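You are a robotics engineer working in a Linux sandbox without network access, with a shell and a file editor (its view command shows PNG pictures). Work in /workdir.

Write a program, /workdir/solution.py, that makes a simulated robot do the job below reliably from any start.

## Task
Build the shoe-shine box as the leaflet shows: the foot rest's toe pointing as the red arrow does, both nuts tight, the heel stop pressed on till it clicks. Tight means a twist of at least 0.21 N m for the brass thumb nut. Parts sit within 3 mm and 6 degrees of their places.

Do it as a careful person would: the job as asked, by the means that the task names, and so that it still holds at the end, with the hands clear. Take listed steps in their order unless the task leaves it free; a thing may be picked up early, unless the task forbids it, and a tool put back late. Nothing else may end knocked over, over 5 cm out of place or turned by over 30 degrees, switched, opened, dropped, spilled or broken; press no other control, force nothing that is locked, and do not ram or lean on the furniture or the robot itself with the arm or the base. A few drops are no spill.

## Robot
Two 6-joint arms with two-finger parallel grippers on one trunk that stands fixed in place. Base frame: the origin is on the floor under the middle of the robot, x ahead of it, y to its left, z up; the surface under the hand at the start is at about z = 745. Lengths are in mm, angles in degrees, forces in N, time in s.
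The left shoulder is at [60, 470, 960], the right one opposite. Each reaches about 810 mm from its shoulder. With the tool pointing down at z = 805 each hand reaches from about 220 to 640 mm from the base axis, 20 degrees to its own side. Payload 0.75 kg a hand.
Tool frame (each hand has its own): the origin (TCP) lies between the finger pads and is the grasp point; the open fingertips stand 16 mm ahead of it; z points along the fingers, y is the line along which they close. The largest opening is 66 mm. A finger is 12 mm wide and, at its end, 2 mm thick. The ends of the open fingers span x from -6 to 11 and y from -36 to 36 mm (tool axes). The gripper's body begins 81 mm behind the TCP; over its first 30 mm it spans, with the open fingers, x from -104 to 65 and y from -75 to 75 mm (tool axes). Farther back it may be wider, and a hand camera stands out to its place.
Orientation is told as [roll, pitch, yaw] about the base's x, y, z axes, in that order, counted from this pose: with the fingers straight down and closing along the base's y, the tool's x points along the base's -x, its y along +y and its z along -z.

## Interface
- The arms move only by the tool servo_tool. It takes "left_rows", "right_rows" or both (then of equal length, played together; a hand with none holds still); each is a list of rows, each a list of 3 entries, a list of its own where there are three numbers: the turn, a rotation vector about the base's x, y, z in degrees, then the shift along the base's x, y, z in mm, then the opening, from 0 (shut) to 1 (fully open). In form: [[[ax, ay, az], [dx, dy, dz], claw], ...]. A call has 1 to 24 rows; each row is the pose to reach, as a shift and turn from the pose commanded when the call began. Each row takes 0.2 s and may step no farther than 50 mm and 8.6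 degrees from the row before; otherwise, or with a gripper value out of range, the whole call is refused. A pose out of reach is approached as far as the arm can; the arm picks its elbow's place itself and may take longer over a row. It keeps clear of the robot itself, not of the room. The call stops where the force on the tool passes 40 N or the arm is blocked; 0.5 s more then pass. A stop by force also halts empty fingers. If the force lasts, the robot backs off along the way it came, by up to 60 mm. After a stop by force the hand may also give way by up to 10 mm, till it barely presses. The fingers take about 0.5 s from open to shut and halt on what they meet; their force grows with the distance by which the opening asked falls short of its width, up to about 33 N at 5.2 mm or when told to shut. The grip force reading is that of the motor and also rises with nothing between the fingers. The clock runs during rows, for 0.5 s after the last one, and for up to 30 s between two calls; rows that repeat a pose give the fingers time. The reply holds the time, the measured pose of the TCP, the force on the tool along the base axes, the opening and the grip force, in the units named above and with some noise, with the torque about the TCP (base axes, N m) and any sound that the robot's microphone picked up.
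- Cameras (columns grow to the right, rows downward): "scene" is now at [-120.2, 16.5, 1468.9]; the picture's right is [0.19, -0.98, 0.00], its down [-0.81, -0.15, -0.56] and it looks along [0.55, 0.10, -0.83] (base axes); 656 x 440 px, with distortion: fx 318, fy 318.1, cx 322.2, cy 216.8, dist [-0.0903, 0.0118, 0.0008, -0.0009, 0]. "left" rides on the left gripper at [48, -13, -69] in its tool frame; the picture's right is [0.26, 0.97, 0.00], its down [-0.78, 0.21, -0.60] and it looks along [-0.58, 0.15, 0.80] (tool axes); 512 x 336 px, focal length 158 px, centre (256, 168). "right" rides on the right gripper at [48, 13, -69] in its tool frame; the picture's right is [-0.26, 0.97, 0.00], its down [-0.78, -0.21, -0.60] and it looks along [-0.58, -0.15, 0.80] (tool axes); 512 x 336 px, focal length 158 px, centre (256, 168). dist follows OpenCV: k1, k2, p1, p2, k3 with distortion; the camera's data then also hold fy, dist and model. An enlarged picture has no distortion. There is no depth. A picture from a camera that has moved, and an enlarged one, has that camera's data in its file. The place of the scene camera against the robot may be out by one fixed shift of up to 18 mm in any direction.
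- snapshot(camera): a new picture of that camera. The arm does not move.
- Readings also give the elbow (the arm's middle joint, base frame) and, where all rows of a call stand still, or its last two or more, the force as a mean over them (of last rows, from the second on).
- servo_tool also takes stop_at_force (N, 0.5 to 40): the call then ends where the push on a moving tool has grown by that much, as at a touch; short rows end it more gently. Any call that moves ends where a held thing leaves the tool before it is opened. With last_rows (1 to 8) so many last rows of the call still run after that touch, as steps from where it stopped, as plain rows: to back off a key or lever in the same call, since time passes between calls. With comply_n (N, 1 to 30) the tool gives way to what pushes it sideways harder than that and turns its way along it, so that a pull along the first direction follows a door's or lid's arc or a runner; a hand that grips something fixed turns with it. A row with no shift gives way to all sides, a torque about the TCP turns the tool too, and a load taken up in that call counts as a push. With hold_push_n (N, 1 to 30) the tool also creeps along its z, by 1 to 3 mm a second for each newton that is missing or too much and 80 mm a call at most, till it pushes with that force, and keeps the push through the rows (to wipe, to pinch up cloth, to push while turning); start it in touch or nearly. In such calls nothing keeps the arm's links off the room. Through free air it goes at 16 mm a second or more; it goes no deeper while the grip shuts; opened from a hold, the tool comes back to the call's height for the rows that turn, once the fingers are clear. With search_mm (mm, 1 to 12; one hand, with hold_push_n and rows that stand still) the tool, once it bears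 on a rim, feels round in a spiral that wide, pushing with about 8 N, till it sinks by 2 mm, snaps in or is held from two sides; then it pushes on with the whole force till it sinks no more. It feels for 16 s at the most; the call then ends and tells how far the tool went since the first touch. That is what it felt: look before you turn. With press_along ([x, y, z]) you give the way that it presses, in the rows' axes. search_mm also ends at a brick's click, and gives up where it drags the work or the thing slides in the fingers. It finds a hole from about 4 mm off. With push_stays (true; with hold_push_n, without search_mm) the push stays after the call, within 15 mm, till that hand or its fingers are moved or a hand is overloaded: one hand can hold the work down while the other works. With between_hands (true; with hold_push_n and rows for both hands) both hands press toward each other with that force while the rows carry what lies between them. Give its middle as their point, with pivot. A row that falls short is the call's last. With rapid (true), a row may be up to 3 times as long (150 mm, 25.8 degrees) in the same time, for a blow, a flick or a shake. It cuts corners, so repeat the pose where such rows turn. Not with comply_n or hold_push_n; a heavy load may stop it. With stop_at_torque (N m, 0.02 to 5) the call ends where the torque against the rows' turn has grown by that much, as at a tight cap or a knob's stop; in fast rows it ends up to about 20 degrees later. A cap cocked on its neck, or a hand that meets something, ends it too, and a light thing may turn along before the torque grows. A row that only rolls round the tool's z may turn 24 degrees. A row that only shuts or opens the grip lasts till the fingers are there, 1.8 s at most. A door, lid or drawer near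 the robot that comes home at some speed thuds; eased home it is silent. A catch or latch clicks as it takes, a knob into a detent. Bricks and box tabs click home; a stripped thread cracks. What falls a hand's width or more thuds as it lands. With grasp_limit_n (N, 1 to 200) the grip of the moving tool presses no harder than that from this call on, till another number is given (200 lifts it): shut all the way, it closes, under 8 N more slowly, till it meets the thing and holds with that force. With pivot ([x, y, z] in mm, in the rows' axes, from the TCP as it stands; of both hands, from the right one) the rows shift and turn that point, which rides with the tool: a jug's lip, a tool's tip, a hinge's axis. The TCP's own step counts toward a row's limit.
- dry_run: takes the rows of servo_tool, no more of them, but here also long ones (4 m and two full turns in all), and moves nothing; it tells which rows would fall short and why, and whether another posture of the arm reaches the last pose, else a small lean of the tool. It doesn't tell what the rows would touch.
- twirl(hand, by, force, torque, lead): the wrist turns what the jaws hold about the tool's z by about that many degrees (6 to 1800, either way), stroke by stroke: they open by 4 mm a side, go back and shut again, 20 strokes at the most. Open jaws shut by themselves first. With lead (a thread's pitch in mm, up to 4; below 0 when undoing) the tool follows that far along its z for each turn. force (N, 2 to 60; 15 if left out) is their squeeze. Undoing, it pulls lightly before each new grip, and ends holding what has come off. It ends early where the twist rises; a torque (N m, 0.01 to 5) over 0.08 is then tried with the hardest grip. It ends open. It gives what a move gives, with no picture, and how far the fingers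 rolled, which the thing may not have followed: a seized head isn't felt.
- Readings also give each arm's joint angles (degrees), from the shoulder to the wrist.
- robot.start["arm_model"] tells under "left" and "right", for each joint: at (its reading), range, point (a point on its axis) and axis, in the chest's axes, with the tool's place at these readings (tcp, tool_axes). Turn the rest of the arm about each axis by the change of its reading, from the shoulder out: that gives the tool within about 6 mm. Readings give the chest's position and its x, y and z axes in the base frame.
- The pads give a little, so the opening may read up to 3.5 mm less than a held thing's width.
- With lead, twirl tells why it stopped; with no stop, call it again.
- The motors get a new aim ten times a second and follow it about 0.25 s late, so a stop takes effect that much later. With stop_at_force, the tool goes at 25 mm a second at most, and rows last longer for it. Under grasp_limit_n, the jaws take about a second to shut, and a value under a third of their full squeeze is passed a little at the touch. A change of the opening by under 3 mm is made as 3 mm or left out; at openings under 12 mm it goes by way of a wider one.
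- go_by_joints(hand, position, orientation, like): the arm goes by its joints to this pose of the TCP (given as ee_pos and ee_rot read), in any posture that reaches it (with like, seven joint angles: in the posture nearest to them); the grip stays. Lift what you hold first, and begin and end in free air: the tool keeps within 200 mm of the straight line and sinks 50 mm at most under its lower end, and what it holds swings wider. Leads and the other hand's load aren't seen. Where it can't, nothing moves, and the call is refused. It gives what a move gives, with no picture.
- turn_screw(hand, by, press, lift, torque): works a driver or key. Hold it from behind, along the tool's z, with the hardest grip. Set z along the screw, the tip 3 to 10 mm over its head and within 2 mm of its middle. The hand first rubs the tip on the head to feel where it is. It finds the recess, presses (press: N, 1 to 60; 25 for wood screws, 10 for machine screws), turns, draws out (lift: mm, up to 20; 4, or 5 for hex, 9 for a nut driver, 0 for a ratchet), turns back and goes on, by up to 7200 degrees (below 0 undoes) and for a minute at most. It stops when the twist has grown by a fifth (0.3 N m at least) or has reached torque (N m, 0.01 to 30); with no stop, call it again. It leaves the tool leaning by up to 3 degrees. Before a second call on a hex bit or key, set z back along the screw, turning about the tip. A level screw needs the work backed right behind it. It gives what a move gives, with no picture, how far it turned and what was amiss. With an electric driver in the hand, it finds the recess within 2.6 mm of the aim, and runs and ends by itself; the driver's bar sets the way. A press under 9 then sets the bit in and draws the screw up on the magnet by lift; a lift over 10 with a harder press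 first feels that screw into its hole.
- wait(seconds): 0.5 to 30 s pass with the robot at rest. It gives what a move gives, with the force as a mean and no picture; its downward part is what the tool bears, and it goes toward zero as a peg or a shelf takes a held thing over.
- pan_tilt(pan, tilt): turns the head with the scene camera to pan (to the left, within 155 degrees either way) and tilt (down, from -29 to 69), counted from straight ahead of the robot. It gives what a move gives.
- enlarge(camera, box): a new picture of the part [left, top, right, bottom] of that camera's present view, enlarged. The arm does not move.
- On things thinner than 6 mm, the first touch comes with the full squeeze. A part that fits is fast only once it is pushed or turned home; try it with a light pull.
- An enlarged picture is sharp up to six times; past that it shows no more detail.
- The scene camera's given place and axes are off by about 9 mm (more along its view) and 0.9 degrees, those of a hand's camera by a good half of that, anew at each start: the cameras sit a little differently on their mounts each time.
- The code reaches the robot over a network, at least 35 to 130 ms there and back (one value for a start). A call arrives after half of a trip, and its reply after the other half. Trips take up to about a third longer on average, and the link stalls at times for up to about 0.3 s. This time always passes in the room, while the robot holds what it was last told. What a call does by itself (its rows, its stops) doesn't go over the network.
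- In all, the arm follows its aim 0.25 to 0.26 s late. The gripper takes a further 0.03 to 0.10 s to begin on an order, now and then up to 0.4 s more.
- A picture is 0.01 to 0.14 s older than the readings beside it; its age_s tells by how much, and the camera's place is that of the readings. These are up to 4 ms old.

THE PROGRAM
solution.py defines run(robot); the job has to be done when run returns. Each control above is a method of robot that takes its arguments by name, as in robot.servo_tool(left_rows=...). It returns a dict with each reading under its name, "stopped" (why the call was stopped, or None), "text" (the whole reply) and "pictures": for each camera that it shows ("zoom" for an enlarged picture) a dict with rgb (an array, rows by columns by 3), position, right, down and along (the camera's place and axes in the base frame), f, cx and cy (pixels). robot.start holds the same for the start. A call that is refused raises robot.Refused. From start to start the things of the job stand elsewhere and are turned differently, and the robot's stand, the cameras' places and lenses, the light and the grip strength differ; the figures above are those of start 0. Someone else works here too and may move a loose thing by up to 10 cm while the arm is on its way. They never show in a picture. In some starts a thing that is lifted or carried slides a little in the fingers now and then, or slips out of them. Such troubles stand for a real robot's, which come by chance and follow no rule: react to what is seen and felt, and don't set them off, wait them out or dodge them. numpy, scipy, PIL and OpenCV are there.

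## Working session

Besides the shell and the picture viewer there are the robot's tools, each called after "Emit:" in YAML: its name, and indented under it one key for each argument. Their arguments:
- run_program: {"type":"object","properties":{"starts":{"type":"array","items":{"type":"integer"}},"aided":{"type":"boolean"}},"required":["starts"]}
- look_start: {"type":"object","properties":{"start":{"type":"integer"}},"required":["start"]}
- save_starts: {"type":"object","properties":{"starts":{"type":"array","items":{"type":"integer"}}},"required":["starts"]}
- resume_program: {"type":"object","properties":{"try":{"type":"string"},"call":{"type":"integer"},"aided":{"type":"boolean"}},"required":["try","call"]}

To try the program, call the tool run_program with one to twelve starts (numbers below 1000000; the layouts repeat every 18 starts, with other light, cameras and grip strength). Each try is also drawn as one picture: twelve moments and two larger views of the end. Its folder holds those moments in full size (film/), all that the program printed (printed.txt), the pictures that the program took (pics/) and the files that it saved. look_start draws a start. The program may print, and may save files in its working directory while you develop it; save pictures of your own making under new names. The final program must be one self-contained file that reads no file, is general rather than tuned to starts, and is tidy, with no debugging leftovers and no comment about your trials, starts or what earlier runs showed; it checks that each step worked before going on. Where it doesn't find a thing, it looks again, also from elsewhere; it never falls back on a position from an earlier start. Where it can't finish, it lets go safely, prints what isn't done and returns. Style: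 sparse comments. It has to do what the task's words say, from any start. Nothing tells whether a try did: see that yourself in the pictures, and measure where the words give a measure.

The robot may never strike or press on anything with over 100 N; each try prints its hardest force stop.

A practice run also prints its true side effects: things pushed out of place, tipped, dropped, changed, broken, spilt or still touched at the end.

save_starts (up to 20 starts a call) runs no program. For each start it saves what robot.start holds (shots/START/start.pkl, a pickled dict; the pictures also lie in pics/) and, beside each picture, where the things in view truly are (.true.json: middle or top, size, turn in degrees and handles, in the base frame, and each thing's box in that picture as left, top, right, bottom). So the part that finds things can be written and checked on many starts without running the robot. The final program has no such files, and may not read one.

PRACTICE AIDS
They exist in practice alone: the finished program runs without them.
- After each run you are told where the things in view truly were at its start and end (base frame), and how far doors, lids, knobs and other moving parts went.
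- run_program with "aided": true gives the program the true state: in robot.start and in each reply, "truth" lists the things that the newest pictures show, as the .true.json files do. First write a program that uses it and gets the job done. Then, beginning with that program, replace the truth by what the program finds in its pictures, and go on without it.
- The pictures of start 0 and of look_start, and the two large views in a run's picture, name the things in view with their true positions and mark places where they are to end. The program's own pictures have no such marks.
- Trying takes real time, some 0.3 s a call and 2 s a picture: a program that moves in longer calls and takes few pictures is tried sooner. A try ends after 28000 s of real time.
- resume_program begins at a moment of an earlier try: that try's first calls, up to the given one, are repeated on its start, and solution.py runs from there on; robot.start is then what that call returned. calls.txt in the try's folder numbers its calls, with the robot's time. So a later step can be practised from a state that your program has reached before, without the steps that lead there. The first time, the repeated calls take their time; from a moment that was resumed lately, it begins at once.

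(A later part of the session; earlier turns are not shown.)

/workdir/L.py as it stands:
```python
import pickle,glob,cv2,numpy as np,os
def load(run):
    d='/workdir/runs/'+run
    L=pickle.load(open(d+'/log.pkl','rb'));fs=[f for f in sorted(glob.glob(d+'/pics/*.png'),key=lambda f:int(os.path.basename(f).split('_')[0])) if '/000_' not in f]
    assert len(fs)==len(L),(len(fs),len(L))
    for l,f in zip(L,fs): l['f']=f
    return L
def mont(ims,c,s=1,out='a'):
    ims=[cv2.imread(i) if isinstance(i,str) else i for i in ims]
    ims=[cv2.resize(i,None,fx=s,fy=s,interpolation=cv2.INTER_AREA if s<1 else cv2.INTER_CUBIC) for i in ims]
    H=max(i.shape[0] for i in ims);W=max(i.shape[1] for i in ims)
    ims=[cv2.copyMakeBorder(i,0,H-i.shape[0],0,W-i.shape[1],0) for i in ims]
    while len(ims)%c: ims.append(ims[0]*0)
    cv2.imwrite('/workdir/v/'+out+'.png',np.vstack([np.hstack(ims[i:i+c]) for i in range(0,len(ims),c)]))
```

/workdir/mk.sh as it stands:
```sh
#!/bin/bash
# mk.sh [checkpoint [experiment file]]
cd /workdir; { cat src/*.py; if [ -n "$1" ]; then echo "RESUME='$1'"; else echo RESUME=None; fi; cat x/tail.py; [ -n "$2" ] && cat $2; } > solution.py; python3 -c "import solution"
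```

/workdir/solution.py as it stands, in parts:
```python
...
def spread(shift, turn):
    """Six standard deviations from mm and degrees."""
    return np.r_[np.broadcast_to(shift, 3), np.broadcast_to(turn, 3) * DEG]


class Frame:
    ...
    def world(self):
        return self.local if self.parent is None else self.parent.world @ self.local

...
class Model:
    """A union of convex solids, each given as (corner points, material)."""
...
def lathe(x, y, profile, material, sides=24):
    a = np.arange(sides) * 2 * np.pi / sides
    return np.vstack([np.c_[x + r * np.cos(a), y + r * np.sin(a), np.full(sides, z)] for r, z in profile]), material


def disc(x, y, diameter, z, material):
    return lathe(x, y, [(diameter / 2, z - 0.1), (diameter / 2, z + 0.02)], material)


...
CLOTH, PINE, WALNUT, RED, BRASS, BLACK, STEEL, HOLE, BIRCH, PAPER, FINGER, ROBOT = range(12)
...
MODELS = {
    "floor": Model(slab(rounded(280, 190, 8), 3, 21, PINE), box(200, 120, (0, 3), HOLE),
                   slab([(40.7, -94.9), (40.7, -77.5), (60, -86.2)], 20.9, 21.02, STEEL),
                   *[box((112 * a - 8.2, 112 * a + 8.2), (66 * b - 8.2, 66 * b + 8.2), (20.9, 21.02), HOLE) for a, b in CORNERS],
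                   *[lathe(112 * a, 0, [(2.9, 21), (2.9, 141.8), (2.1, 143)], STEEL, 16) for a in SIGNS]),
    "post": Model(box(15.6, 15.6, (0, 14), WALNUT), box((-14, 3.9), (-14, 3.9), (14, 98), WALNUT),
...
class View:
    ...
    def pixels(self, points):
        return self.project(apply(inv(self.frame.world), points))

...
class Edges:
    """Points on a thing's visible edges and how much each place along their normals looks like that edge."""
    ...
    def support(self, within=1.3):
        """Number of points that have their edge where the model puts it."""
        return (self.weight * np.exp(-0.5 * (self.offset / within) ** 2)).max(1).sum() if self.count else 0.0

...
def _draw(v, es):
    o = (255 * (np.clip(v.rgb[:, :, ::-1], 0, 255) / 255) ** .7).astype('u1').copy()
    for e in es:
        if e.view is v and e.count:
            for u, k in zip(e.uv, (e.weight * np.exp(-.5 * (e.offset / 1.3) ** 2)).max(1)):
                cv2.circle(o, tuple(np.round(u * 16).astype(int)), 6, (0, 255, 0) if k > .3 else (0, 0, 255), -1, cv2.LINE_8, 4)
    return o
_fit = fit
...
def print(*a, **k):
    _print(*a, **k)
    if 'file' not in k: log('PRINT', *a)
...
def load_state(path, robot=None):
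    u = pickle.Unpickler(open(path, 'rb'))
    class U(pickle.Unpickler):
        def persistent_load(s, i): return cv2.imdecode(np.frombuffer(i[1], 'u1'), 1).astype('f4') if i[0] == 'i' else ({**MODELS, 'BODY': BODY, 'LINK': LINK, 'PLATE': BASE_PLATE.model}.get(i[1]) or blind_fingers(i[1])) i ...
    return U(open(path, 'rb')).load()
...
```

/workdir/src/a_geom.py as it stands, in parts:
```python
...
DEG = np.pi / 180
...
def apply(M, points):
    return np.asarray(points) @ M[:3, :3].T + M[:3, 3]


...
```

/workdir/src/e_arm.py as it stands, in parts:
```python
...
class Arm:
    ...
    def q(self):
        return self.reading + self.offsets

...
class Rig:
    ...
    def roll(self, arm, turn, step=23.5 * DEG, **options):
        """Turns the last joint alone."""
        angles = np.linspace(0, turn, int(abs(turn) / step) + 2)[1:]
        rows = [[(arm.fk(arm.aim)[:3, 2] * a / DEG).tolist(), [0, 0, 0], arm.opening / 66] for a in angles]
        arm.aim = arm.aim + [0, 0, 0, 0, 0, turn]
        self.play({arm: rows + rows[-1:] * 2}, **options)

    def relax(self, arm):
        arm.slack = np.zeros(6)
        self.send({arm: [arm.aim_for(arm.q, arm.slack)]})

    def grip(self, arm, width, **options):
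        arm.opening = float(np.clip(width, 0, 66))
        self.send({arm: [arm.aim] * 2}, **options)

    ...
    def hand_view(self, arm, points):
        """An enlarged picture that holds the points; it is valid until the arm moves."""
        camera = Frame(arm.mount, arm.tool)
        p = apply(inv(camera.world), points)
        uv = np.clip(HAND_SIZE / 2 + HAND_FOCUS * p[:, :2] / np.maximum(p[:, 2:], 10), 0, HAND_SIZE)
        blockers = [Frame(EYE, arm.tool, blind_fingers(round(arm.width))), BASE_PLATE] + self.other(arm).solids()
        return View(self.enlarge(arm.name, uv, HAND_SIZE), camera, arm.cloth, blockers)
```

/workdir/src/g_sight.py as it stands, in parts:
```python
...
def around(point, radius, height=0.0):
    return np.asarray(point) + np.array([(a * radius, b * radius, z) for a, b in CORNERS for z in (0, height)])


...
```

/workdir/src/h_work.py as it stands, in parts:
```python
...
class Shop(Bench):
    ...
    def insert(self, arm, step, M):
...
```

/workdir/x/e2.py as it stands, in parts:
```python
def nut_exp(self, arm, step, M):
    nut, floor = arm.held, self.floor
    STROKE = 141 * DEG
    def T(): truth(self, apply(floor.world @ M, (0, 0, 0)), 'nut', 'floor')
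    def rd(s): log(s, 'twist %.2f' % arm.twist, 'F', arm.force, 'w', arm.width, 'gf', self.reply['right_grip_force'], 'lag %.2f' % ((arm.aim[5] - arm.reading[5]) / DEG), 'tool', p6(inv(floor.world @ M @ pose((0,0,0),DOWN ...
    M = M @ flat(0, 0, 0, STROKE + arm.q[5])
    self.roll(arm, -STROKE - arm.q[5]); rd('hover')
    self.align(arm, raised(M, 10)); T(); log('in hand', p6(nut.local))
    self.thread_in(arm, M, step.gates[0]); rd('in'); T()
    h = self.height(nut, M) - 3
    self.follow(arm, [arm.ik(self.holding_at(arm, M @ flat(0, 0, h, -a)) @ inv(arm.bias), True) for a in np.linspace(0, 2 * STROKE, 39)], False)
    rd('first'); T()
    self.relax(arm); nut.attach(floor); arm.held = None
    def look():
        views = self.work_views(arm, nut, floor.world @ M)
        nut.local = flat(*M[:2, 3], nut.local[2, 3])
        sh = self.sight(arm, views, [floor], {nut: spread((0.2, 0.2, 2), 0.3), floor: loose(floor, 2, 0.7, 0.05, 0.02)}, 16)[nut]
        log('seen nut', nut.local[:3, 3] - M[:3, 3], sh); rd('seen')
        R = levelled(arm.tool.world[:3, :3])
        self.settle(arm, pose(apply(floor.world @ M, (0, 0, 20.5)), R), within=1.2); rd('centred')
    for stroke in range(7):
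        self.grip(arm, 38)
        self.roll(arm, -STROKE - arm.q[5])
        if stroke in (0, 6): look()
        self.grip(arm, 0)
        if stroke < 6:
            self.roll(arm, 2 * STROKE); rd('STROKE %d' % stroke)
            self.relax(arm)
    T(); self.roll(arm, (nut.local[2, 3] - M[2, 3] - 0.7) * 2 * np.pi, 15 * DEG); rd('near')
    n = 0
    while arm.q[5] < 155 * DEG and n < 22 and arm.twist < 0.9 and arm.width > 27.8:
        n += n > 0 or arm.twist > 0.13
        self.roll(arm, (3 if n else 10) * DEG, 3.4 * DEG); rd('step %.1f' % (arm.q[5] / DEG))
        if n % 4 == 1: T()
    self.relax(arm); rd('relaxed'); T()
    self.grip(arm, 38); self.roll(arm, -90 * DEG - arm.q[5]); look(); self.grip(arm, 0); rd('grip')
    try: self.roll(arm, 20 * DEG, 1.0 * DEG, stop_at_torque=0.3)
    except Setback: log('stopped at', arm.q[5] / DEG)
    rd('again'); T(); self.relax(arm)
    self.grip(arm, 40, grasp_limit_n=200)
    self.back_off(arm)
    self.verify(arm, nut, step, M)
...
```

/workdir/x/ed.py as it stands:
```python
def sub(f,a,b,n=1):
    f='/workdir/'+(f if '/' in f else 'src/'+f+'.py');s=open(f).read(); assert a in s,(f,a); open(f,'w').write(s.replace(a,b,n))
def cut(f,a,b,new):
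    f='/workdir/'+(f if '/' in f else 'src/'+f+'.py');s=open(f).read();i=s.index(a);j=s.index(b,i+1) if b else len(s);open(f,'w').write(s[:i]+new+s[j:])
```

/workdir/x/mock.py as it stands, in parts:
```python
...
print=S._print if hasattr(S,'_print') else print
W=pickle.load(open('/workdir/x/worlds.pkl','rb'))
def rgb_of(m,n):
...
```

```bash
cd /workdir; grep -v "fit#\|mv miss" runs/023_start0/log.txt | sed 's/TRUE .*centre/TRUE/;s/, .tilt.*//' | cut -c1-150 | tail -n +9 | head -120
```

```text
 587  TRUE': [299.0, -111.0, 817.0], 'yaw': 90.0
 589  first twist 0.10 F [0.7 0.7 2. ] w 28.9 gf 32.8 lag 0.09 tool [1.2 0.1 -23.2 1.5 -1.1 -92.9] t954
 590  TRUE': [299.0, -111.0, 817.0], 'yaw': 90.0
 596  seen nut [-0.13 -0.41  5.78] 0.37616529521768927
 596  seen twist -0.04 F [-0.5 -0.3  0.5] w 37.8 gf 0.1 lag -0.46 tool [1.5 -0.0 -23.3 1.1 -1.4 -13.0] t960
 597  centred twist 0.01 F [0.9 1.2 0.5] w 37.8 gf 0.0 lag 0.11 tool [0.3 -0.5 -20.3 0.2 0.0 -13.0] t965
 599  STROKE 0 twist 0.07 F [2.9 0.  3.5] w 28.7 gf 33.8 lag 0.19 tool [0.7 0.3 -19.9 -0.7 -0.4 -91.2] t970
 604  STROKE 1 twist 0.04 F [0.4 0.5 0.3] w 28.1 gf 33.3 lag 0.37 tool [0.6 0.1 -19.9 -0.7 -0.4 -94.2] t980
 609  STROKE 2 twist 0.09 F [-0.4 -0.7  0.7] w 28.9 gf 32.6 lag 0.33 tool [0.3 1.0 -19.8 -0.7 -0.6 -94.1] t991
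 614  STROKE 3 twist 0.10 F [0.5 0.8 0. ] w 28.3 gf 33.2 lag 0.57 tool [0.2 1.0 -19.9 -0.7 -0.6 -94.3] t1001
 619  STROKE 4 twist 0.07 F [1.2 0.2 0.9] w 28.1 gf 33.3 lag 0.22 tool [0.2 1.3 -19.8 -0.7 -0.7 -93.9] t1011
 624  STROKE 5 twist 0.09 F [-0.3 -0.4  1.1] w 29.1 gf 33.2 lag 0.29 tool [-0.0 2.7 -20.1 -0.9 -1.1 -94.0] t1021
 630  seen nut [-0.07 -0.37  1.16] 0.3622164506500618
 630  seen twist -0.07 F [-2.5 -2.4 -0.7] w 37.8 gf 0.1 lag -0.48 tool [0.2 2.2 -20.4 -0.8 -0.6 -15.5] t1026
 632  centred twist 0.06 F [ 2.4  2.6 -1.1] w 37.8 gf 0.1 lag 0.10 tool [1.0 -0.5 -21.6 0.1 0.1 -15.4] t1033
 634  TRUE': [299.0, -112.0, 817.0], 'yaw': 90.0
 635  near twist 0.02 F [ 2.6  1.4 -0.7] w 28.3 gf 32.6 lag -0.03 tool [-0.1 2.6 -21.3 1.2 0.9 150.2] t1037
 636  step 34.7 twist 0.06 F [1.3 0.4 1.3] w 28.3 gf 33.3 lag 0.26 tool [-0.4 2.5 -21.2 1.4 0.9 159.9] t1039
 637  step 44.8 twist 0.14 F [ 2.   2.4 -0.1] w 28.3 gf 33.2 lag 0.17 tool [-0.7 2.4 -21.2 1.5 1.0 169.9] t1040
 638  step 48.0 twist 0.07 F [2.6 1.2 0.5] w 28.3 gf 32.9 lag -0.06 tool [-0.7 2.4 -21.2 1.6 1.0 173.1] t1042
 639  TRUE': [299.0, -112.0, 817.0], 'yaw': 90.0
 640  step 50.7 twist 0.13 F [2.7 1.1 0.7] w 28.3 gf 33.0 lag 0.28 tool [-0.8 2.4 -21.2 1.7 0.9 175.7] t1043
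 641  step 53.5 twist 0.13 F [ 1.5  0.7 -0.1] w 28.3 gf 33.7 lag 0.46 tool [-1.6 2.6 -21.3 1.4 1.0 178.6] t1044
 642  step 56.8 twist 0.12 F [ 1.6 -0.4 -0.2] w 28.3 gf 32.7 lag 0.16 tool [-1.7 2.5 -21.2 -1.4 -1.0 -178.1] t1045
 643  step 59.7 twist 0.15 F [ 1.4  1.6 -0.4] w 28.3 gf 33.8 lag 0.26 tool [-1.7 2.5 -21.2 -1.4 -1.0 -175.2] t1047
 644  TRUE': [298.0, -112.0, 817.0], 'yaw': 89.0
 645  step 62.6 twist 0.11 F [2.5 1.2 0.2] w 28.3 gf 32.8 lag 0.39 tool [-1.8 2.4 -21.2 -1.4 -1.0 -172.3] t1048
 646  step 65.4 twist 0.08 F [2.8 0.1 0.1] w 28.3 gf 32.8 lag 0.55 tool [-1.8 2.4 -21.2 -1.4 -0.9 -169.5] t1049
 647  step 68.5 twist 0.13 F [2.3 1.1 0. ] w 28.3 gf 33.3 lag 0.45 tool [-2.0 2.3 -21.2 -1.3 -0.9 -166.4] t1050
 648  step 71.5 twist 0.14 F [2.7 1.  0. ] w 28.3 gf 33.0 lag 0.49 tool [-2.0 2.3 -21.2 -1.3 -0.9 -163.4] t1052
 649  TRUE': [298.0, -112.0, 817.0], 'yaw': 89.0
 650  step 74.9 twist 0.15 F [2.2 1.1 0.3] w 28.3 gf 32.8 lag 0.08 tool [-2.1 2.1 -21.2 -1.3 -0.9 -160.0] t1053
 651  step 77.6 twist 0.16 F [ 1.7 -0.4 -0.5] w 28.3 gf 33.0 lag 0.36 tool [-2.1 2.1 -21.2 -1.3 -0.9 -157.4] t1054
 652  step 80.2 twist 0.16 F [1.7 1.3 0.5] w 28.3 gf 33.0 lag 0.77 tool [-2.1 2.1 -21.2 -1.3 -0.8 -154.8] t1055
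 653  step 83.3 twist 0.19 F [ 1.1  1.9 -0.5] w 28.3 gf 33.5 lag 0.67 tool [-2.2 1.9 -21.2 -1.2 -0.8 -151.7] t1056
 654  TRUE': [298.0, -112.0, 817.0], 'yaw': 89.0
 655  step 86.7 twist 0.20 F [ 3.6  1.4 -0.1] w 28.3 gf 33.5 lag 0.31 tool [-2.2 1.9 -21.2 -1.2 -0.7 -148.3] t1058
 656  step 89.4 twist 0.20 F [3.2 1.8 0. ] w 28.3 gf 32.9 lag 0.57 tool [-2.3 1.8 -21.2 -1.2 -0.7 -145.6] t1059
 657  step 92.5 twist 0.28 F [2.7 2.4 0.3] w 28.3 gf 32.9 lag 0.49 tool [-2.4 1.8 -21.2 -1.2 -0.7 -142.5] t1060
 658  step 95.7 twist 0.30 F [1.1 0.  0.3] w 28.3 gf 33.6 lag 0.27 tool [-2.6 1.8 -21.2 -1.1 -0.8 -139.4] t1061
 659  TRUE': [298.0, -112.0, 817.0], 'yaw': 89.0
 660  step 98.0 twist 0.32 F [3.  1.1 1.1] w 28.3 gf 32.5 lag 0.98 tool [-2.5 1.7 -21.2 -1.1 -0.7 -137.1] t1062
 661  step 101.3 twist 0.28 F [ 1.8  0.9 -0.6] w 28.3 gf 32.8 lag 0.66 tool [-2.6 1.7 -21.2 -1.1 -0.6 -133.8] t1064
 662  step 104.3 twist 0.31 F [2.1 2.1 0. ] w 28.3 gf 33.5 lag 0.67 tool [-2.6 1.6 -21.2 -1.1 -0.6 -130.8] t1065
 663  step 107.2 twist 0.31 F [ 2.8  1.  -0.5] w 28.3 gf 33.6 lag 0.80 tool [-2.6 1.5 -21.2 -1.1 -0.6 -127.9] t1066
 664  TRUE': [298.0, -112.0, 817.0], 'yaw': 89.0
 665  step 110.2 twist 0.34 F [ 1.2  1.3 -0.3] w 28.3 gf 33.3 lag 0.79 tool [-2.6 1.5 -21.2 -1.1 -0.5 -124.9] t1067
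 666  relaxed twist 0.02 F [0.7 0.6 0. ] w 28.3 gf 33.2 lag -0.28 tool [-2.6 1.4 -21.2 -1.1 -0.5 -124.8] t1068
 667  TRUE': [298.0, -112.0, 817.0], 'yaw': 89.0
 672  seen nut [-0.15  0.06  0.38] 0.39395533939076727
 672  seen twist -0.01 F [-1.7 -0.8  0.7] w 38.4 gf 0.1 lag -0.26 tool [-0.8 0.7 -21.8 0.1 0.6 34.3] t1072
 673  centred twist -0.02 F [-2.3 -2.4 -1. ] w 38.4 gf 0.0 lag -0.23 tool [-0.3 0.7 -20.1 -0.4 -0.2 34.1] t1077
 674  grip twist -0.09 F [-3.  -2.2 -0.7] w 29.1 gf 33.2 lag 0.10 tool [-0.4 0.5 -20.2 -0.4 -0.4 34.1] t1078
 675  again twist 0.25 F [-1.9 -3.4 -0.9] w 28.1 gf 33.1 lag 0.69 tool [1.1 1.3 -20.2 -0.6 -0.0 53.4] t1087
 676  TRUE': [298.0, -112.0, 817.0], 'yaw': 89.0
 679  verify R nut(299.7 -223.9 878.4 y89.8 t0.1) nut (-112.0 0.0 133.0 y81.9 t0.0) t1091 c26
 682     PLACED nut [-0.5 0.1 0.7 0.4 -0.1 -81.6] 0.51
```

```bash
cd /workdir; for r in runs/01[6-8]_* runs/020*; do echo $r $(for s in left right; do grep "^${s}_grip_force" $r/replies.txt | awk '{print $2}' | sort -n | tail -20 | head -1; done); done; ls runs/023_start0/ov | tail -30 | tr '\n' ' '; grep -n "fit#" runs/023_start0/log.txt | tail -9 | cut -c1-60
```

```text
runs/016_start0 0.0 0.0
runs/016_start14 0.0 0.0
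runs/016_start2 0.0 0.0
runs/016_start4 0.0 0.0
runs/017_start0 33.2 0.1
runs/017_start14 32.1 0.1
runs/017_start2 21.3 0.1
runs/017_start4 33.3 0.2
runs/018_start0 33.4 0.2
runs/018_start14 32.5 0.2
runs/018_start4 33.3 0.2
runs/018_start5 30.3 0.1
runs/018_start8 30.4 0.2
runs/020_start0 33.3 33.2
runs/020_start4 33.2 33.3
runs/020_start5 30.2 30.3
runs/020_start8 30.3 0.1
008_0.jpg 009_0.jpg 009_1.jpg 009_2.jpg 010_0.jpg 011_0.jpg 012_0.jpg 012_1.jpg 012_2.jpg 013_0.jpg 014_0.jpg 015_0.jpg 015_1.jpg 015_2.jpg 016_0.jpg 017_0.jpg 018_0.jpg 018_1.jpg 018_2.jpg 019_0.jpg 020_0.jpg 021_0.jpg 021_1.jpg 021_2.jpg 022_0.jpg 022_1.jpg 022_2.jpg 023_0.jpg 023_1.jpg 023_2.jpg 36: 630  fit#15 floo:0.41/181 divi:0.28/332 side:0.55/213 si
76: 672  fit#16 divi:0.52/65 side:0.67/135 brid:0.58/305 rai
77: 672  fit#17 floo:0.40/43 divi:0.36/106 side:0.37/102 sid
78: 672  fit#18 floo:0.59/268 divi:0.36/261 side:0.35/174 si
87: 682   fit#19 divi:0.51/65 side:0.67/135 brid:0.64/310 ra
88: 682   fit#20 floo:0.38/43 divi:0.32/111 side:0.41/109 si
89: 682   fit#21 floo:0.43/276 divi:0.35/198 side:0.36/180 s
91: 682   fit#22 nut:0.51/363 | nut[-0.0 0.0 -0.0 -0.0 0.0 0
92: 682   fit#23 nut:0.47/361 | nut[-0.4 0.0 0.4 0.0 -0.1 -0
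```

```bash
cd /workdir; for r in runs/01[5-7]_start2 runs/00[67]_*; do [ -f $r/replies.txt ] && echo $r $(grep "_grip_force" $r/replies.txt | awk '{print $2}' | sort -n | tail -5); done; python3 -c "
import L
L.mont(['runs/023_start0/ov/%s.jpg'%s for s in ('015_0','018_0','018_1','018_2')],2,1.0)"
```

```text
runs/015_start2 21.6 21.6 21.6 21.7 21.8
runs/016_start2 0.1 0.1 0.1 0.1 0.1
runs/017_start2 21.5 21.6 21.6 21.7 21.8
```

View /workdir/v/a.png

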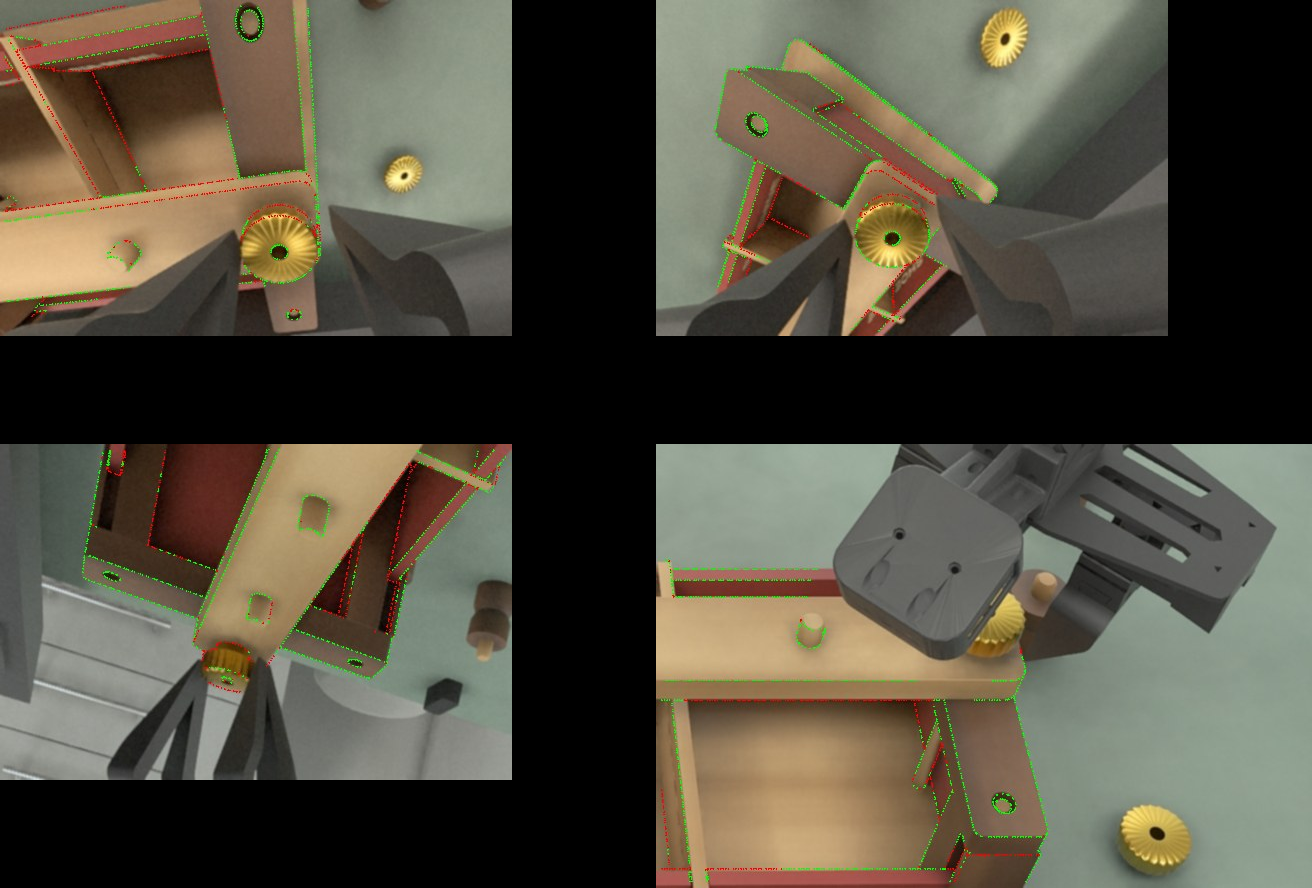

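```bash
cd /workdir; export OMP_NUM_THREADS=1 OPENBLAS_NUM_THREADS=1; cat > /tmp/p.py <<'E'
import sys; sys.path.insert(0,'/workdir/x')
from ed import *
cut('x/e2.py','    T(); self.roll(arm, (nut.local','    self.grip(arm, 40, grasp','''    T(); self.roll(arm, (nut.local[2, 3] - M[2, 3] - 0.55) * 2 * np.pi, 15 * DEG); rd('near'); self.relax(arm)
    for limit in (23, 200):
        self.grip(arm, 38, grasp_limit_n=limit); self.roll(arm, -60 * DEG - arm.q[5]); look(); self.grip(arm, 0); rd('grip %d' % limit)
        for n in range(22):
            self.roll(arm, (6 if limit < 100 else 4) * DEG, 6.1 * DEG); rd('step %.1f' % (arm.q[5] / DEG))
            if n % 2:
                v = self.hand_view(arm, around(apply(arm.tool.world, (0, 0, 5)), 22)); cv2.imwrite('k%d_%02d.png' % (limit, n), v.rgb[:, :, ::-1])
            if arm.width < 27.6 or arm.twist > 0.9: break
        T(); self.relax(arm)
''')
sub('x/e2.py',"        self.roll(arm, -STROKE - arm.q[5])\n        if stroke in","        self.roll(arm, -STROKE - arm.q[5])\n        if stroke in")
E
python3 /tmp/p.py; ./mk.sh runs/020_start0/ck/573.pkl x/e2.py
```

```text
(no output)
```

Emit:
resume_program:
  try: "runs/020_start0"
  call: 573
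  aided: true

```text
start 0: the program ran to its end; ended at 1115 s after 148 calls; force stops 0; side effects: none; picture: runs/024_start0/film.png
truly, at the start (base frame, mm): shine box floor middle [450.0, 6.0, 817.0], turned 5.0 degrees; grooved corner post middle [634.0, 198.0, 800.0], turned -123.0 degrees; grooved corner post middle [731.0, 453.0, 800.0], turned -158.0 degrees; grooved corner post middle [424.0, 205.0, 800.0], turned -22.0 degrees; grooved corner post middle [529.0, 477.0, 806.0], turned 8.0 degrees; notched side wall middle [451.0, 390.0, 778.0], turned -90.0 degrees; tall end wall middle [545.0, 390.0, 792.0], turned -90.0 degrees; notched side wall middle [498.0, 390.0, 778.0], turned -90.0 degrees; tall end wall middle [592.0, 390.0, 792.0], turned -90.0 degrees; eared divider middle [404.0, 390.0, 778.0], turned -90.0 degrees; cross rail middle [637.0, -339.0, 752.0], turned 96.0 degrees; turned pillar middle [390.0, -298.0, 767.0], turned -83.0 degrees; cross rail middle [513.0, -398.0, 752.0], turned -87.0 degrees; turned pillar middle [475.0, -336.0, 767.0], turned 180.0 degrees; long bridge bar middle [463.0, -159.0, 757.0], turned -3.0 degrees; sole-shaped foot rest middle [708.0, -248.0, 756.0], turned -175.0 degrees
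truly, at the end (base frame, mm): shine box floor middle [301.0, -114.0, 817.0], turned 90.0 degrees; grooved corner post middle [235.0, -226.0, 807.0], turned -180.0 degrees; grooved corner post middle [235.0, -2.0, 807.0], turned 90.0 degrees; grooved corner post middle [367.0, -226.0, 807.0], turned -91.0 degrees; grooved corner post middle [367.0, -2.0, 807.0], turned 1.0 degrees; notched side wall middle [227.0, -114.0, 793.0], turned -90.0 degrees; tall end wall middle [300.0, 5.0, 807.0], turned 0.0 degrees; notched side wall middle [375.0, -114.0, 793.0], turned -90.0 degrees; tall end wall middle [301.0, -233.0, 807.0], turned 180.0 degrees; eared divider middle [300.0, -115.0, 793.0], turned 0.0 degrees; cross rail middle [302.0, -2.0, 858.0], turned 90.0 degrees; turned pillar middle [390.0, -298.0, 767.0], turned -83.0 degrees; cross rail middle [301.0, -225.0, 858.0], turned -90.0 degrees; turned pillar middle [475.0, -336.0, 767.0], turned 180.0 degrees; long bridge bar middle [301.0, -114.0, 877.0], turned 90.0 degrees; sole-shaped foot rest middle [708.0, -248.0, 756.0], turned -175.0 degrees
[ WARN:0@273.174] global loadsave.cpp:1063 imwrite_ Unsupported depth image for selected encoder is fallbacked to CV_8U.
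```

```bash
cd /workdir; grep -v "fit#\|mv miss" runs/024_start0/log.txt | sed 's/TRUE .*centre/TRUE/;s/, .tilt.*//' | cut -c1-130 | tail -n +21 | head -120; python3 -c "
import L,glob
L.mont(sorted(glob.glob('runs/024_start0/k23*'))+sorted(glob.glob('runs/024_start0/k200*')),6,.45)"
```

```text
 631  seen nut [ 0.01 -0.44  1.14] 0.35355519458472856
 631  seen twist -0.05 F [-1.  -0.4 -0.3] w 37.8 gf 0.2 lag -0.31 tool [0.5 1.6 -18.2 -0.9 -1.3 -16.5] t1026
 632  centred twist 0.04 F [ 3.3  2.3 -1. ] w 37.8 gf 0.1 lag 0.01 tool [0.4 0.2 -21.0 0.0 -0.1 -16.3] t1032
 634  TRUE': [297.0, -114.0, 817.0], 'yaw': 89.0
 635  near twist 0.16 F [ 2.4  1.8 -1. ] w 28.7 gf 32.9 lag 0.79 tool [-5.9 5.0 -21.0 -2.3 -0.8 -165.0] t1037
 641  seen nut [ 0.02 -0.42  0.74] 0.352905705594143
 641  seen twist -0.05 F [-0.2  0.8  0.1] w 38.6 gf 0.1 lag -0.09 tool [0.3 0.3 -21.8 0.4 0.7 63.3] t1041
 642  centred twist -0.01 F [-2.6 -2.1  0.3] w 38.6 gf 0.0 lag -0.26 tool [-0.3 0.9 -20.1 -0.0 0.0 63.1] t1046
 643  grip 23 twist -0.13 F [-3.4 -2.4  0.7] w 28.7 gf 22.4 lag 0.24 tool [-0.0 0.8 -19.6 -0.3 -0.5 63.2] t1048
 644  step -55.8 twist 0.14 F [-2.5 -3.2  0.2] w 28.3 gf 21.6 lag 0.69 tool [0.4 1.5 -19.6 -0.6 -0.3 68.6] t1049
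 645  step -49.8 twist 0.16 F [-1.2 -3.6  3.3] w 28.3 gf 21.3 lag 0.68 tool [0.6 1.5 -19.5 -0.5 -0.1 74.4] t1050
 647  step -44.2 twist 0.22 F [-2.7 -2.8  1.2] w 28.3 gf 21.7 lag 1.06 tool [0.7 1.5 -19.6 -0.5 -0.2 80.1] t1052
 648  step -38.2 twist 0.26 F [-2.1 -2.5 -1. ] w 28.3 gf 21.0 lag 1.03 tool [0.8 1.7 -19.6 -0.5 -0.2 86.2] t1053
 650  step -31.3 twist 0.21 F [-2.4 -2.7  0. ] w 28.3 gf 21.6 lag 0.18 tool [0.9 2.1 -19.5 -0.5 0.1 92.7] t1054
 651  step -26.2 twist 0.28 F [-1.8 -3.4 -0.4] w 28.3 gf 21.4 lag 1.05 tool [1.0 2.2 -19.6 -0.5 0.1 97.9] t1055
 653  step -20.3 twist 0.33 F [-1.2 -0.6  0.5] w 28.3 gf 21.4 lag 1.13 tool [1.1 2.5 -19.6 -0.6 0.1 103.9] t1056
 654  step -14.5 twist 0.38 F [-2.6 -1.7  1. ] w 28.5 gf 21.1 lag 1.34 tool [1.2 2.7 -19.5 -0.6 0.1 109.7] t1058
 656  step -8.0 twist 0.29 F [-1.4 -2.2  2.9] w 28.5 gf 21.5 lag 0.84 tool [1.3 2.8 -19.5 -0.5 0.1 116.2] t1059
 657  step -1.9 twist 0.30 F [-4.4 -4.   6.3] w 28.9 gf 20.5 lag 0.76 tool [0.7 4.3 -19.6 -0.9 0.3 122.3] t1060
 659  step 4.0 twist 0.17 F [-4.7 -4.5  7. ] w 28.7 gf 19.4 lag 0.83 tool [-0.4 5.4 -19.6 -1.3 0.5 128.3] t1062
 660  step 10.5 twist 0.22 F [-5.1 -5.1  4. ] w 28.1 gf 17.7 lag 0.33 tool [-0.4 6.2 -19.6 -1.3 0.8 134.7] t1063
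 662  step 16.4 twist 0.04 F [-2.5 -2.5  3.2] w 28.3 gf 18.7 lag 0.45 tool [-0.0 5.7 -19.4 -1.1 0.7 140.6] t1064
 663  step 22.3 twist 0.21 F [-3.2 -3.7  0.3] w 28.3 gf 18.4 lag 0.56 tool [0.7 5.6 -19.7 -0.7 0.6 146.5] t1065
 665  step 28.2 twist 0.27 F [-2.7 -3.1  3. ] w 28.7 gf 20.1 lag 0.62 tool [0.5 5.6 -19.6 -0.7 0.6 152.5] t1066
 666  step 34.3 twist 0.21 F [-4.7 -3.3  4.7] w 28.5 gf 19.3 lag 0.56 tool [-0.4 5.8 -19.5 -0.9 0.6 158.6] t1068
 668  step 39.9 twist 0.21 F [-4.6 -2.1  5.1] w 28.1 gf 18.0 lag 0.95 tool [-1.5 5.5 -19.5 -1.2 0.5 164.3] t1069
 669  step 46.2 twist 0.23 F [-4.1 -2.6  4.6] w 28.1 gf 17.7 lag 0.69 tool [-2.2 5.8 -19.4 -1.2 0.7 170.4] t1070
 671  step 52.4 twist 0.27 F [-3.8 -0.6  1. ] w 27.4 gf 19.5 lag 0.47 tool [-2.2 5.5 -19.2 -0.9 0.7 176.5] t1072
 672  TRUE': [299.0, -115.0, 817.0], 'yaw': 89.0
 678  seen nut [-0.11 -0.28  0.81] 0.3513919508318236
 678  seen twist -0.08 F [ 1.8 -2.7 -1.8] w 38.6 gf 0.9 lag -0.41 tool [-2.3 5.4 -19.3 -0.9 0.2 66.4] t1076
 680  centred twist 0.05 F [-0.1 -0.3 -2.8] w 38.4 gf 0.1 lag 0.21 tool [0.4 0.2 -21.0 -0.3 -0.1 66.4] t1082
 681  grip 200 twist 0.03 F [ 1.1 -0.7  0.3] w 28.9 gf 32.8 lag 0.20 tool [0.3 0.2 -21.3 -0.4 -0.1 66.4] t1084
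 682  step -56.3 twist 0.20 F [-0.3 -0.4 -0.8] w 29.1 gf 33.2 lag 0.87 tool [0.2 -0.2 -21.4 -0.4 0.0 69.5] t1085
 683  step -51.8 twist 0.17 F [ 0.6 -0.3  0.5] w 28.9 gf 33.4 lag 0.40 tool [0.3 -0.7 -21.5 -0.3 0.1 73.9] t1086
 685  step -47.9 twist 0.14 F [ 1.5  1.  -0.1] w 28.7 gf 33.2 lag 0.49 tool [0.4 -1.2 -21.6 -0.1 0.1 77.8] t1087
 686  step -43.6 twist 0.08 F [ 0.7  0.  -0.5] w 28.3 gf 33.0 lag 0.19 tool [0.7 -1.4 -21.7 -0.1 0.1 82.1] t1089
 688  step -39.8 twist 0.21 F [ 0.9 -1.1 -0.4] w 28.1 gf 33.4 lag 0.40 tool [1.0 -1.5 -21.7 0.0 0.2 85.8] t1090
 689  step -36.7 twist 0.36 F [ 0.4 -0.4 -0.3] w 28.1 gf 33.4 lag 1.29 tool [1.1 -1.4 -21.7 -0.1 0.3 88.9] t1091
 691  step -32.4 twist 0.38 F [-0.4 -0.7 -0.6] w 28.1 gf 33.4 lag 1.00 tool [1.1 -1.3 -21.7 -0.1 0.3 93.2] t1092
 692  step -28.5 twist 0.45 F [ 0.6 -1.1  0.4] w 28.1 gf 33.1 lag 1.10 tool [1.2 -1.4 -21.7 -0.1 0.3 97.1] t1094
 694  step -24.7 twist 0.42 F [ 0.3 -0.8 -0.2] w 28.1 gf 32.9 lag 1.32 tool [1.3 -1.4 -21.7 -0.1 0.4 100.8] t1095
 695  step -20.4 twist 0.33 F [-0.1 -1.9  0. ] w 28.3 gf 33.4 lag 1.00 tool [0.1 -1.8 -21.6 -0.3 0.4 105.0] t1096
 697  step -16.7 twist 0.45 F [ 0.6 -0.9  0.1] w 28.3 gf 32.5 lag 1.31 tool [0.3 -1.8 -21.5 -0.3 0.4 108.7] t1097
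 698  step -12.5 twist 0.51 F [2.  0.3 0.1] w 28.3 gf 33.0 lag 1.06 tool [0.5 -1.8 -21.5 -0.2 0.4 112.9] t1099
 700  step -8.3 twist 0.44 F [ 0.3 -1.  -0.6] w 28.3 gf 33.0 lag 0.88 tool [0.7 -1.6 -21.6 -0.2 0.5 117.1] t1100
 701  step -4.8 twist 0.54 F [-0.6 -1.3  0.6] w 28.3 gf 32.9 lag 1.38 tool [0.9 -1.6 -21.6 -0.2 0.5 120.6] t1101
 703  step -0.6 twist 0.53 F [-0.4 -1.6  1.2] w 28.3 gf 32.9 lag 1.22 tool [1.1 -1.5 -21.6 -0.2 0.6 124.7] t1102
 704  step 3.4 twist 0.49 F [-2.4 -2.3  0. ] w 28.7 gf 32.7 lag 1.18 tool [0.9 -0.8 -21.6 -0.3 0.7 128.8] t1104
 706  step 7.4 twist 0.41 F [-1.7 -3.3  0.7] w 28.9 gf 32.8 lag 1.17 tool [0.6 -0.3 -21.6 -0.6 0.7 132.9] t1105
 707  step 11.8 twist 0.22 F [-0.9 -2.1 -0.1] w 28.5 gf 33.0 lag 0.78 tool [0.8 0.2 -21.7 -0.7 0.8 137.4] t1106
 709  step 16.0 twist 0.24 F [-1.6 -2.9  0.7] w 28.1 gf 33.5 lag 0.58 tool [1.1 0.4 -21.7 -0.4 0.8 141.5] t1107
 710  step 19.5 twist 0.30 F [-2.3 -3.  -0.5] w 27.9 gf 33.1 lag 1.10 tool [0.7 0.7 -21.7 -0.6 0.8 145.0] t1109
 712  step 23.4 twist 0.33 F [-3.8 -3.3  0.1] w 27.9 gf 32.7 lag 1.20 tool [1.0 0.9 -21.7 -0.6 0.9 148.9] t1110
 713  step 27.1 twist 0.42 F [-4.3 -3.3 -0.3] w 27.4 gf 32.5 lag 1.51 tool [1.0 1.1 -21.7 -0.7 0.9 152.7] t1111
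 715  TRUE': [301.0, -114.0, 817.0], 'yaw': 90.0
 718  verify R nut(298.6 -225.2 878.9 y89.4 t0.3) nut (-112.0 0.0 133.0 y81.9 t0.0) t1115 c30
 721     PLACED nut [-0.4 0.5 0.2 0.1 0.8 -80.3] 0.50
```

View /workdir/v/a.png

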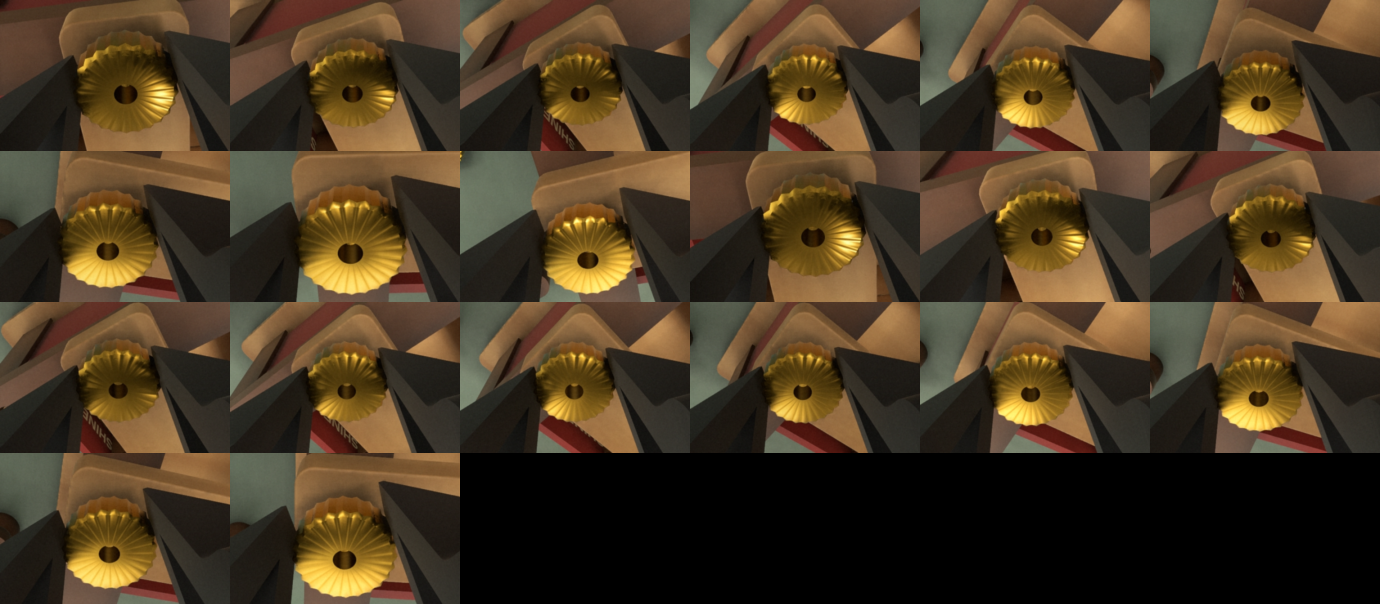

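```bash
cd /workdir; export OMP_NUM_THREADS=1 OPENBLAS_NUM_THREADS=1; cat > t43.py <<'E'
from solution import *
import solution as S, glob
D=[]
for f in sorted(glob.glob('runs/02[34]_start0/dump/*.pkl')):
    pairs,free,things,reach=load_state(f)
    nuts=[t for v,t in pairs if t.kind=='nut']
    if not nuts: continue
    S._fit(pairs,free,things,reach); D.append(([p for p in pairs if p[1] is nuts[0]],nuts[0],things,nuts[0].local))
print(len(D))
def score(r,z0,z1,z2,rt,rc,rh):
    m=Model(lathe(0,0,[(rc,0),(rc,z0)],BRASS),lathe(0,0,[(r,z0),(r,z1),(rt,z2)],BRASS),disc(0,0,2*rh,z2,HOLE));s=n=0;zs=[]
    for pairs,nut,things,L in D:
        nut.model=m;nut.local=L
        es,_=S._fit(pairs,{nut:spread((.3,.3,.1),.2)},things,None,(4,));s+=sum(e.support() for e in es);n+=sum(e.count for e in es)
    return s-.2*n,s/n
p=np.array([14.6,6.5,14,15.5,12,8.7,3.15]);st=np.array([.3,1,.7,.4,3,2,.2]);best=score(*p);print(best)
for it in range(3):
    for k in range(7):
        for sg in (1,-1):
            while 1:
                q=p.copy();q[k]+=sg*st[k]
                if q[2]>=q[3] or q[4]<3.5 or q[1]<.4 or q[4]>q[0]: break
                s=score(*q)
                if s[0]<=best[0]: break
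                p,best=q,s
    st*=.6;print(p,best)
E
timeout 500 python3 t43.py
```

```text
15
(np.float64(576.1298425391461), np.float64(0.34556084955511523))
[14.9   6.5  15.4  16.3  12.    8.7   3.15] (np.float64(862.7526945457149), np.float64(0.41792187283296667))
[14.72  6.5  15.4  16.54 13.8   9.9   3.27] (np.float64(1512.1487677457878), np.float64(0.4697375611390988))
[14.83  6.5  15.4  16.54 13.8   9.9   3.2 ] (np.float64(1576.5187863832928), np.float64(0.4771657500673862))
```

```bash
cd /workdir; export OMP_NUM_THREADS=1 OPENBLAS_NUM_THREADS=1; cat > t44.py <<'E'
from solution import *
import solution as S, glob, L
fs=sorted(glob.glob('runs/024_start0/dump/*.pkl'));ims=[]
m2=Model(lathe(0,0,[(9.9,0),(9.9,6.1)],BRASS),lathe(0,0,[(14.8,6.1),(14.8,15),(13.8,16.1)],BRASS),disc(0,0,6.4,16.1,HOLE))
for f in fs:
    pairs,free,things,reach=load_state(f)
    nuts=[t for v,t in pairs if t.kind=='nut']
    if not nuts or len(ims)>=18 or int(f[-7:-4]) not in (3,9,21): continue
    nut=nuts[0];L0=nut.local
    for m in (MODELS['nut'],m2):
        nut.model=m;nut.local=L0;S._fit(pairs,free,things,reach);print(f[-7:],nut.world[2,3]-878)
        for v,t in pairs:
            if t is nut:
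                e=Edges(v,nut,things,4);o=S._draw(v,[e]);c=v.pixels(apply(nut.world,(0,0,8))).astype(int)
                o=cv2.copyMakeBorder(o,70,70,70,70,0);ims.append(o[c[1]+15:c[1]+125,c[0]+15:c[0]+125])
L.mont(ims,6,2)
E
python3 t44.py
```

```text
003.pkl 16.26231951235991
003.pkl 16.474922331702828
009.pkl 6.851501970155596
009.pkl 6.932131847062692
021.pkl 0.8697004899395324
021.pkl 1.0864529725744205
```

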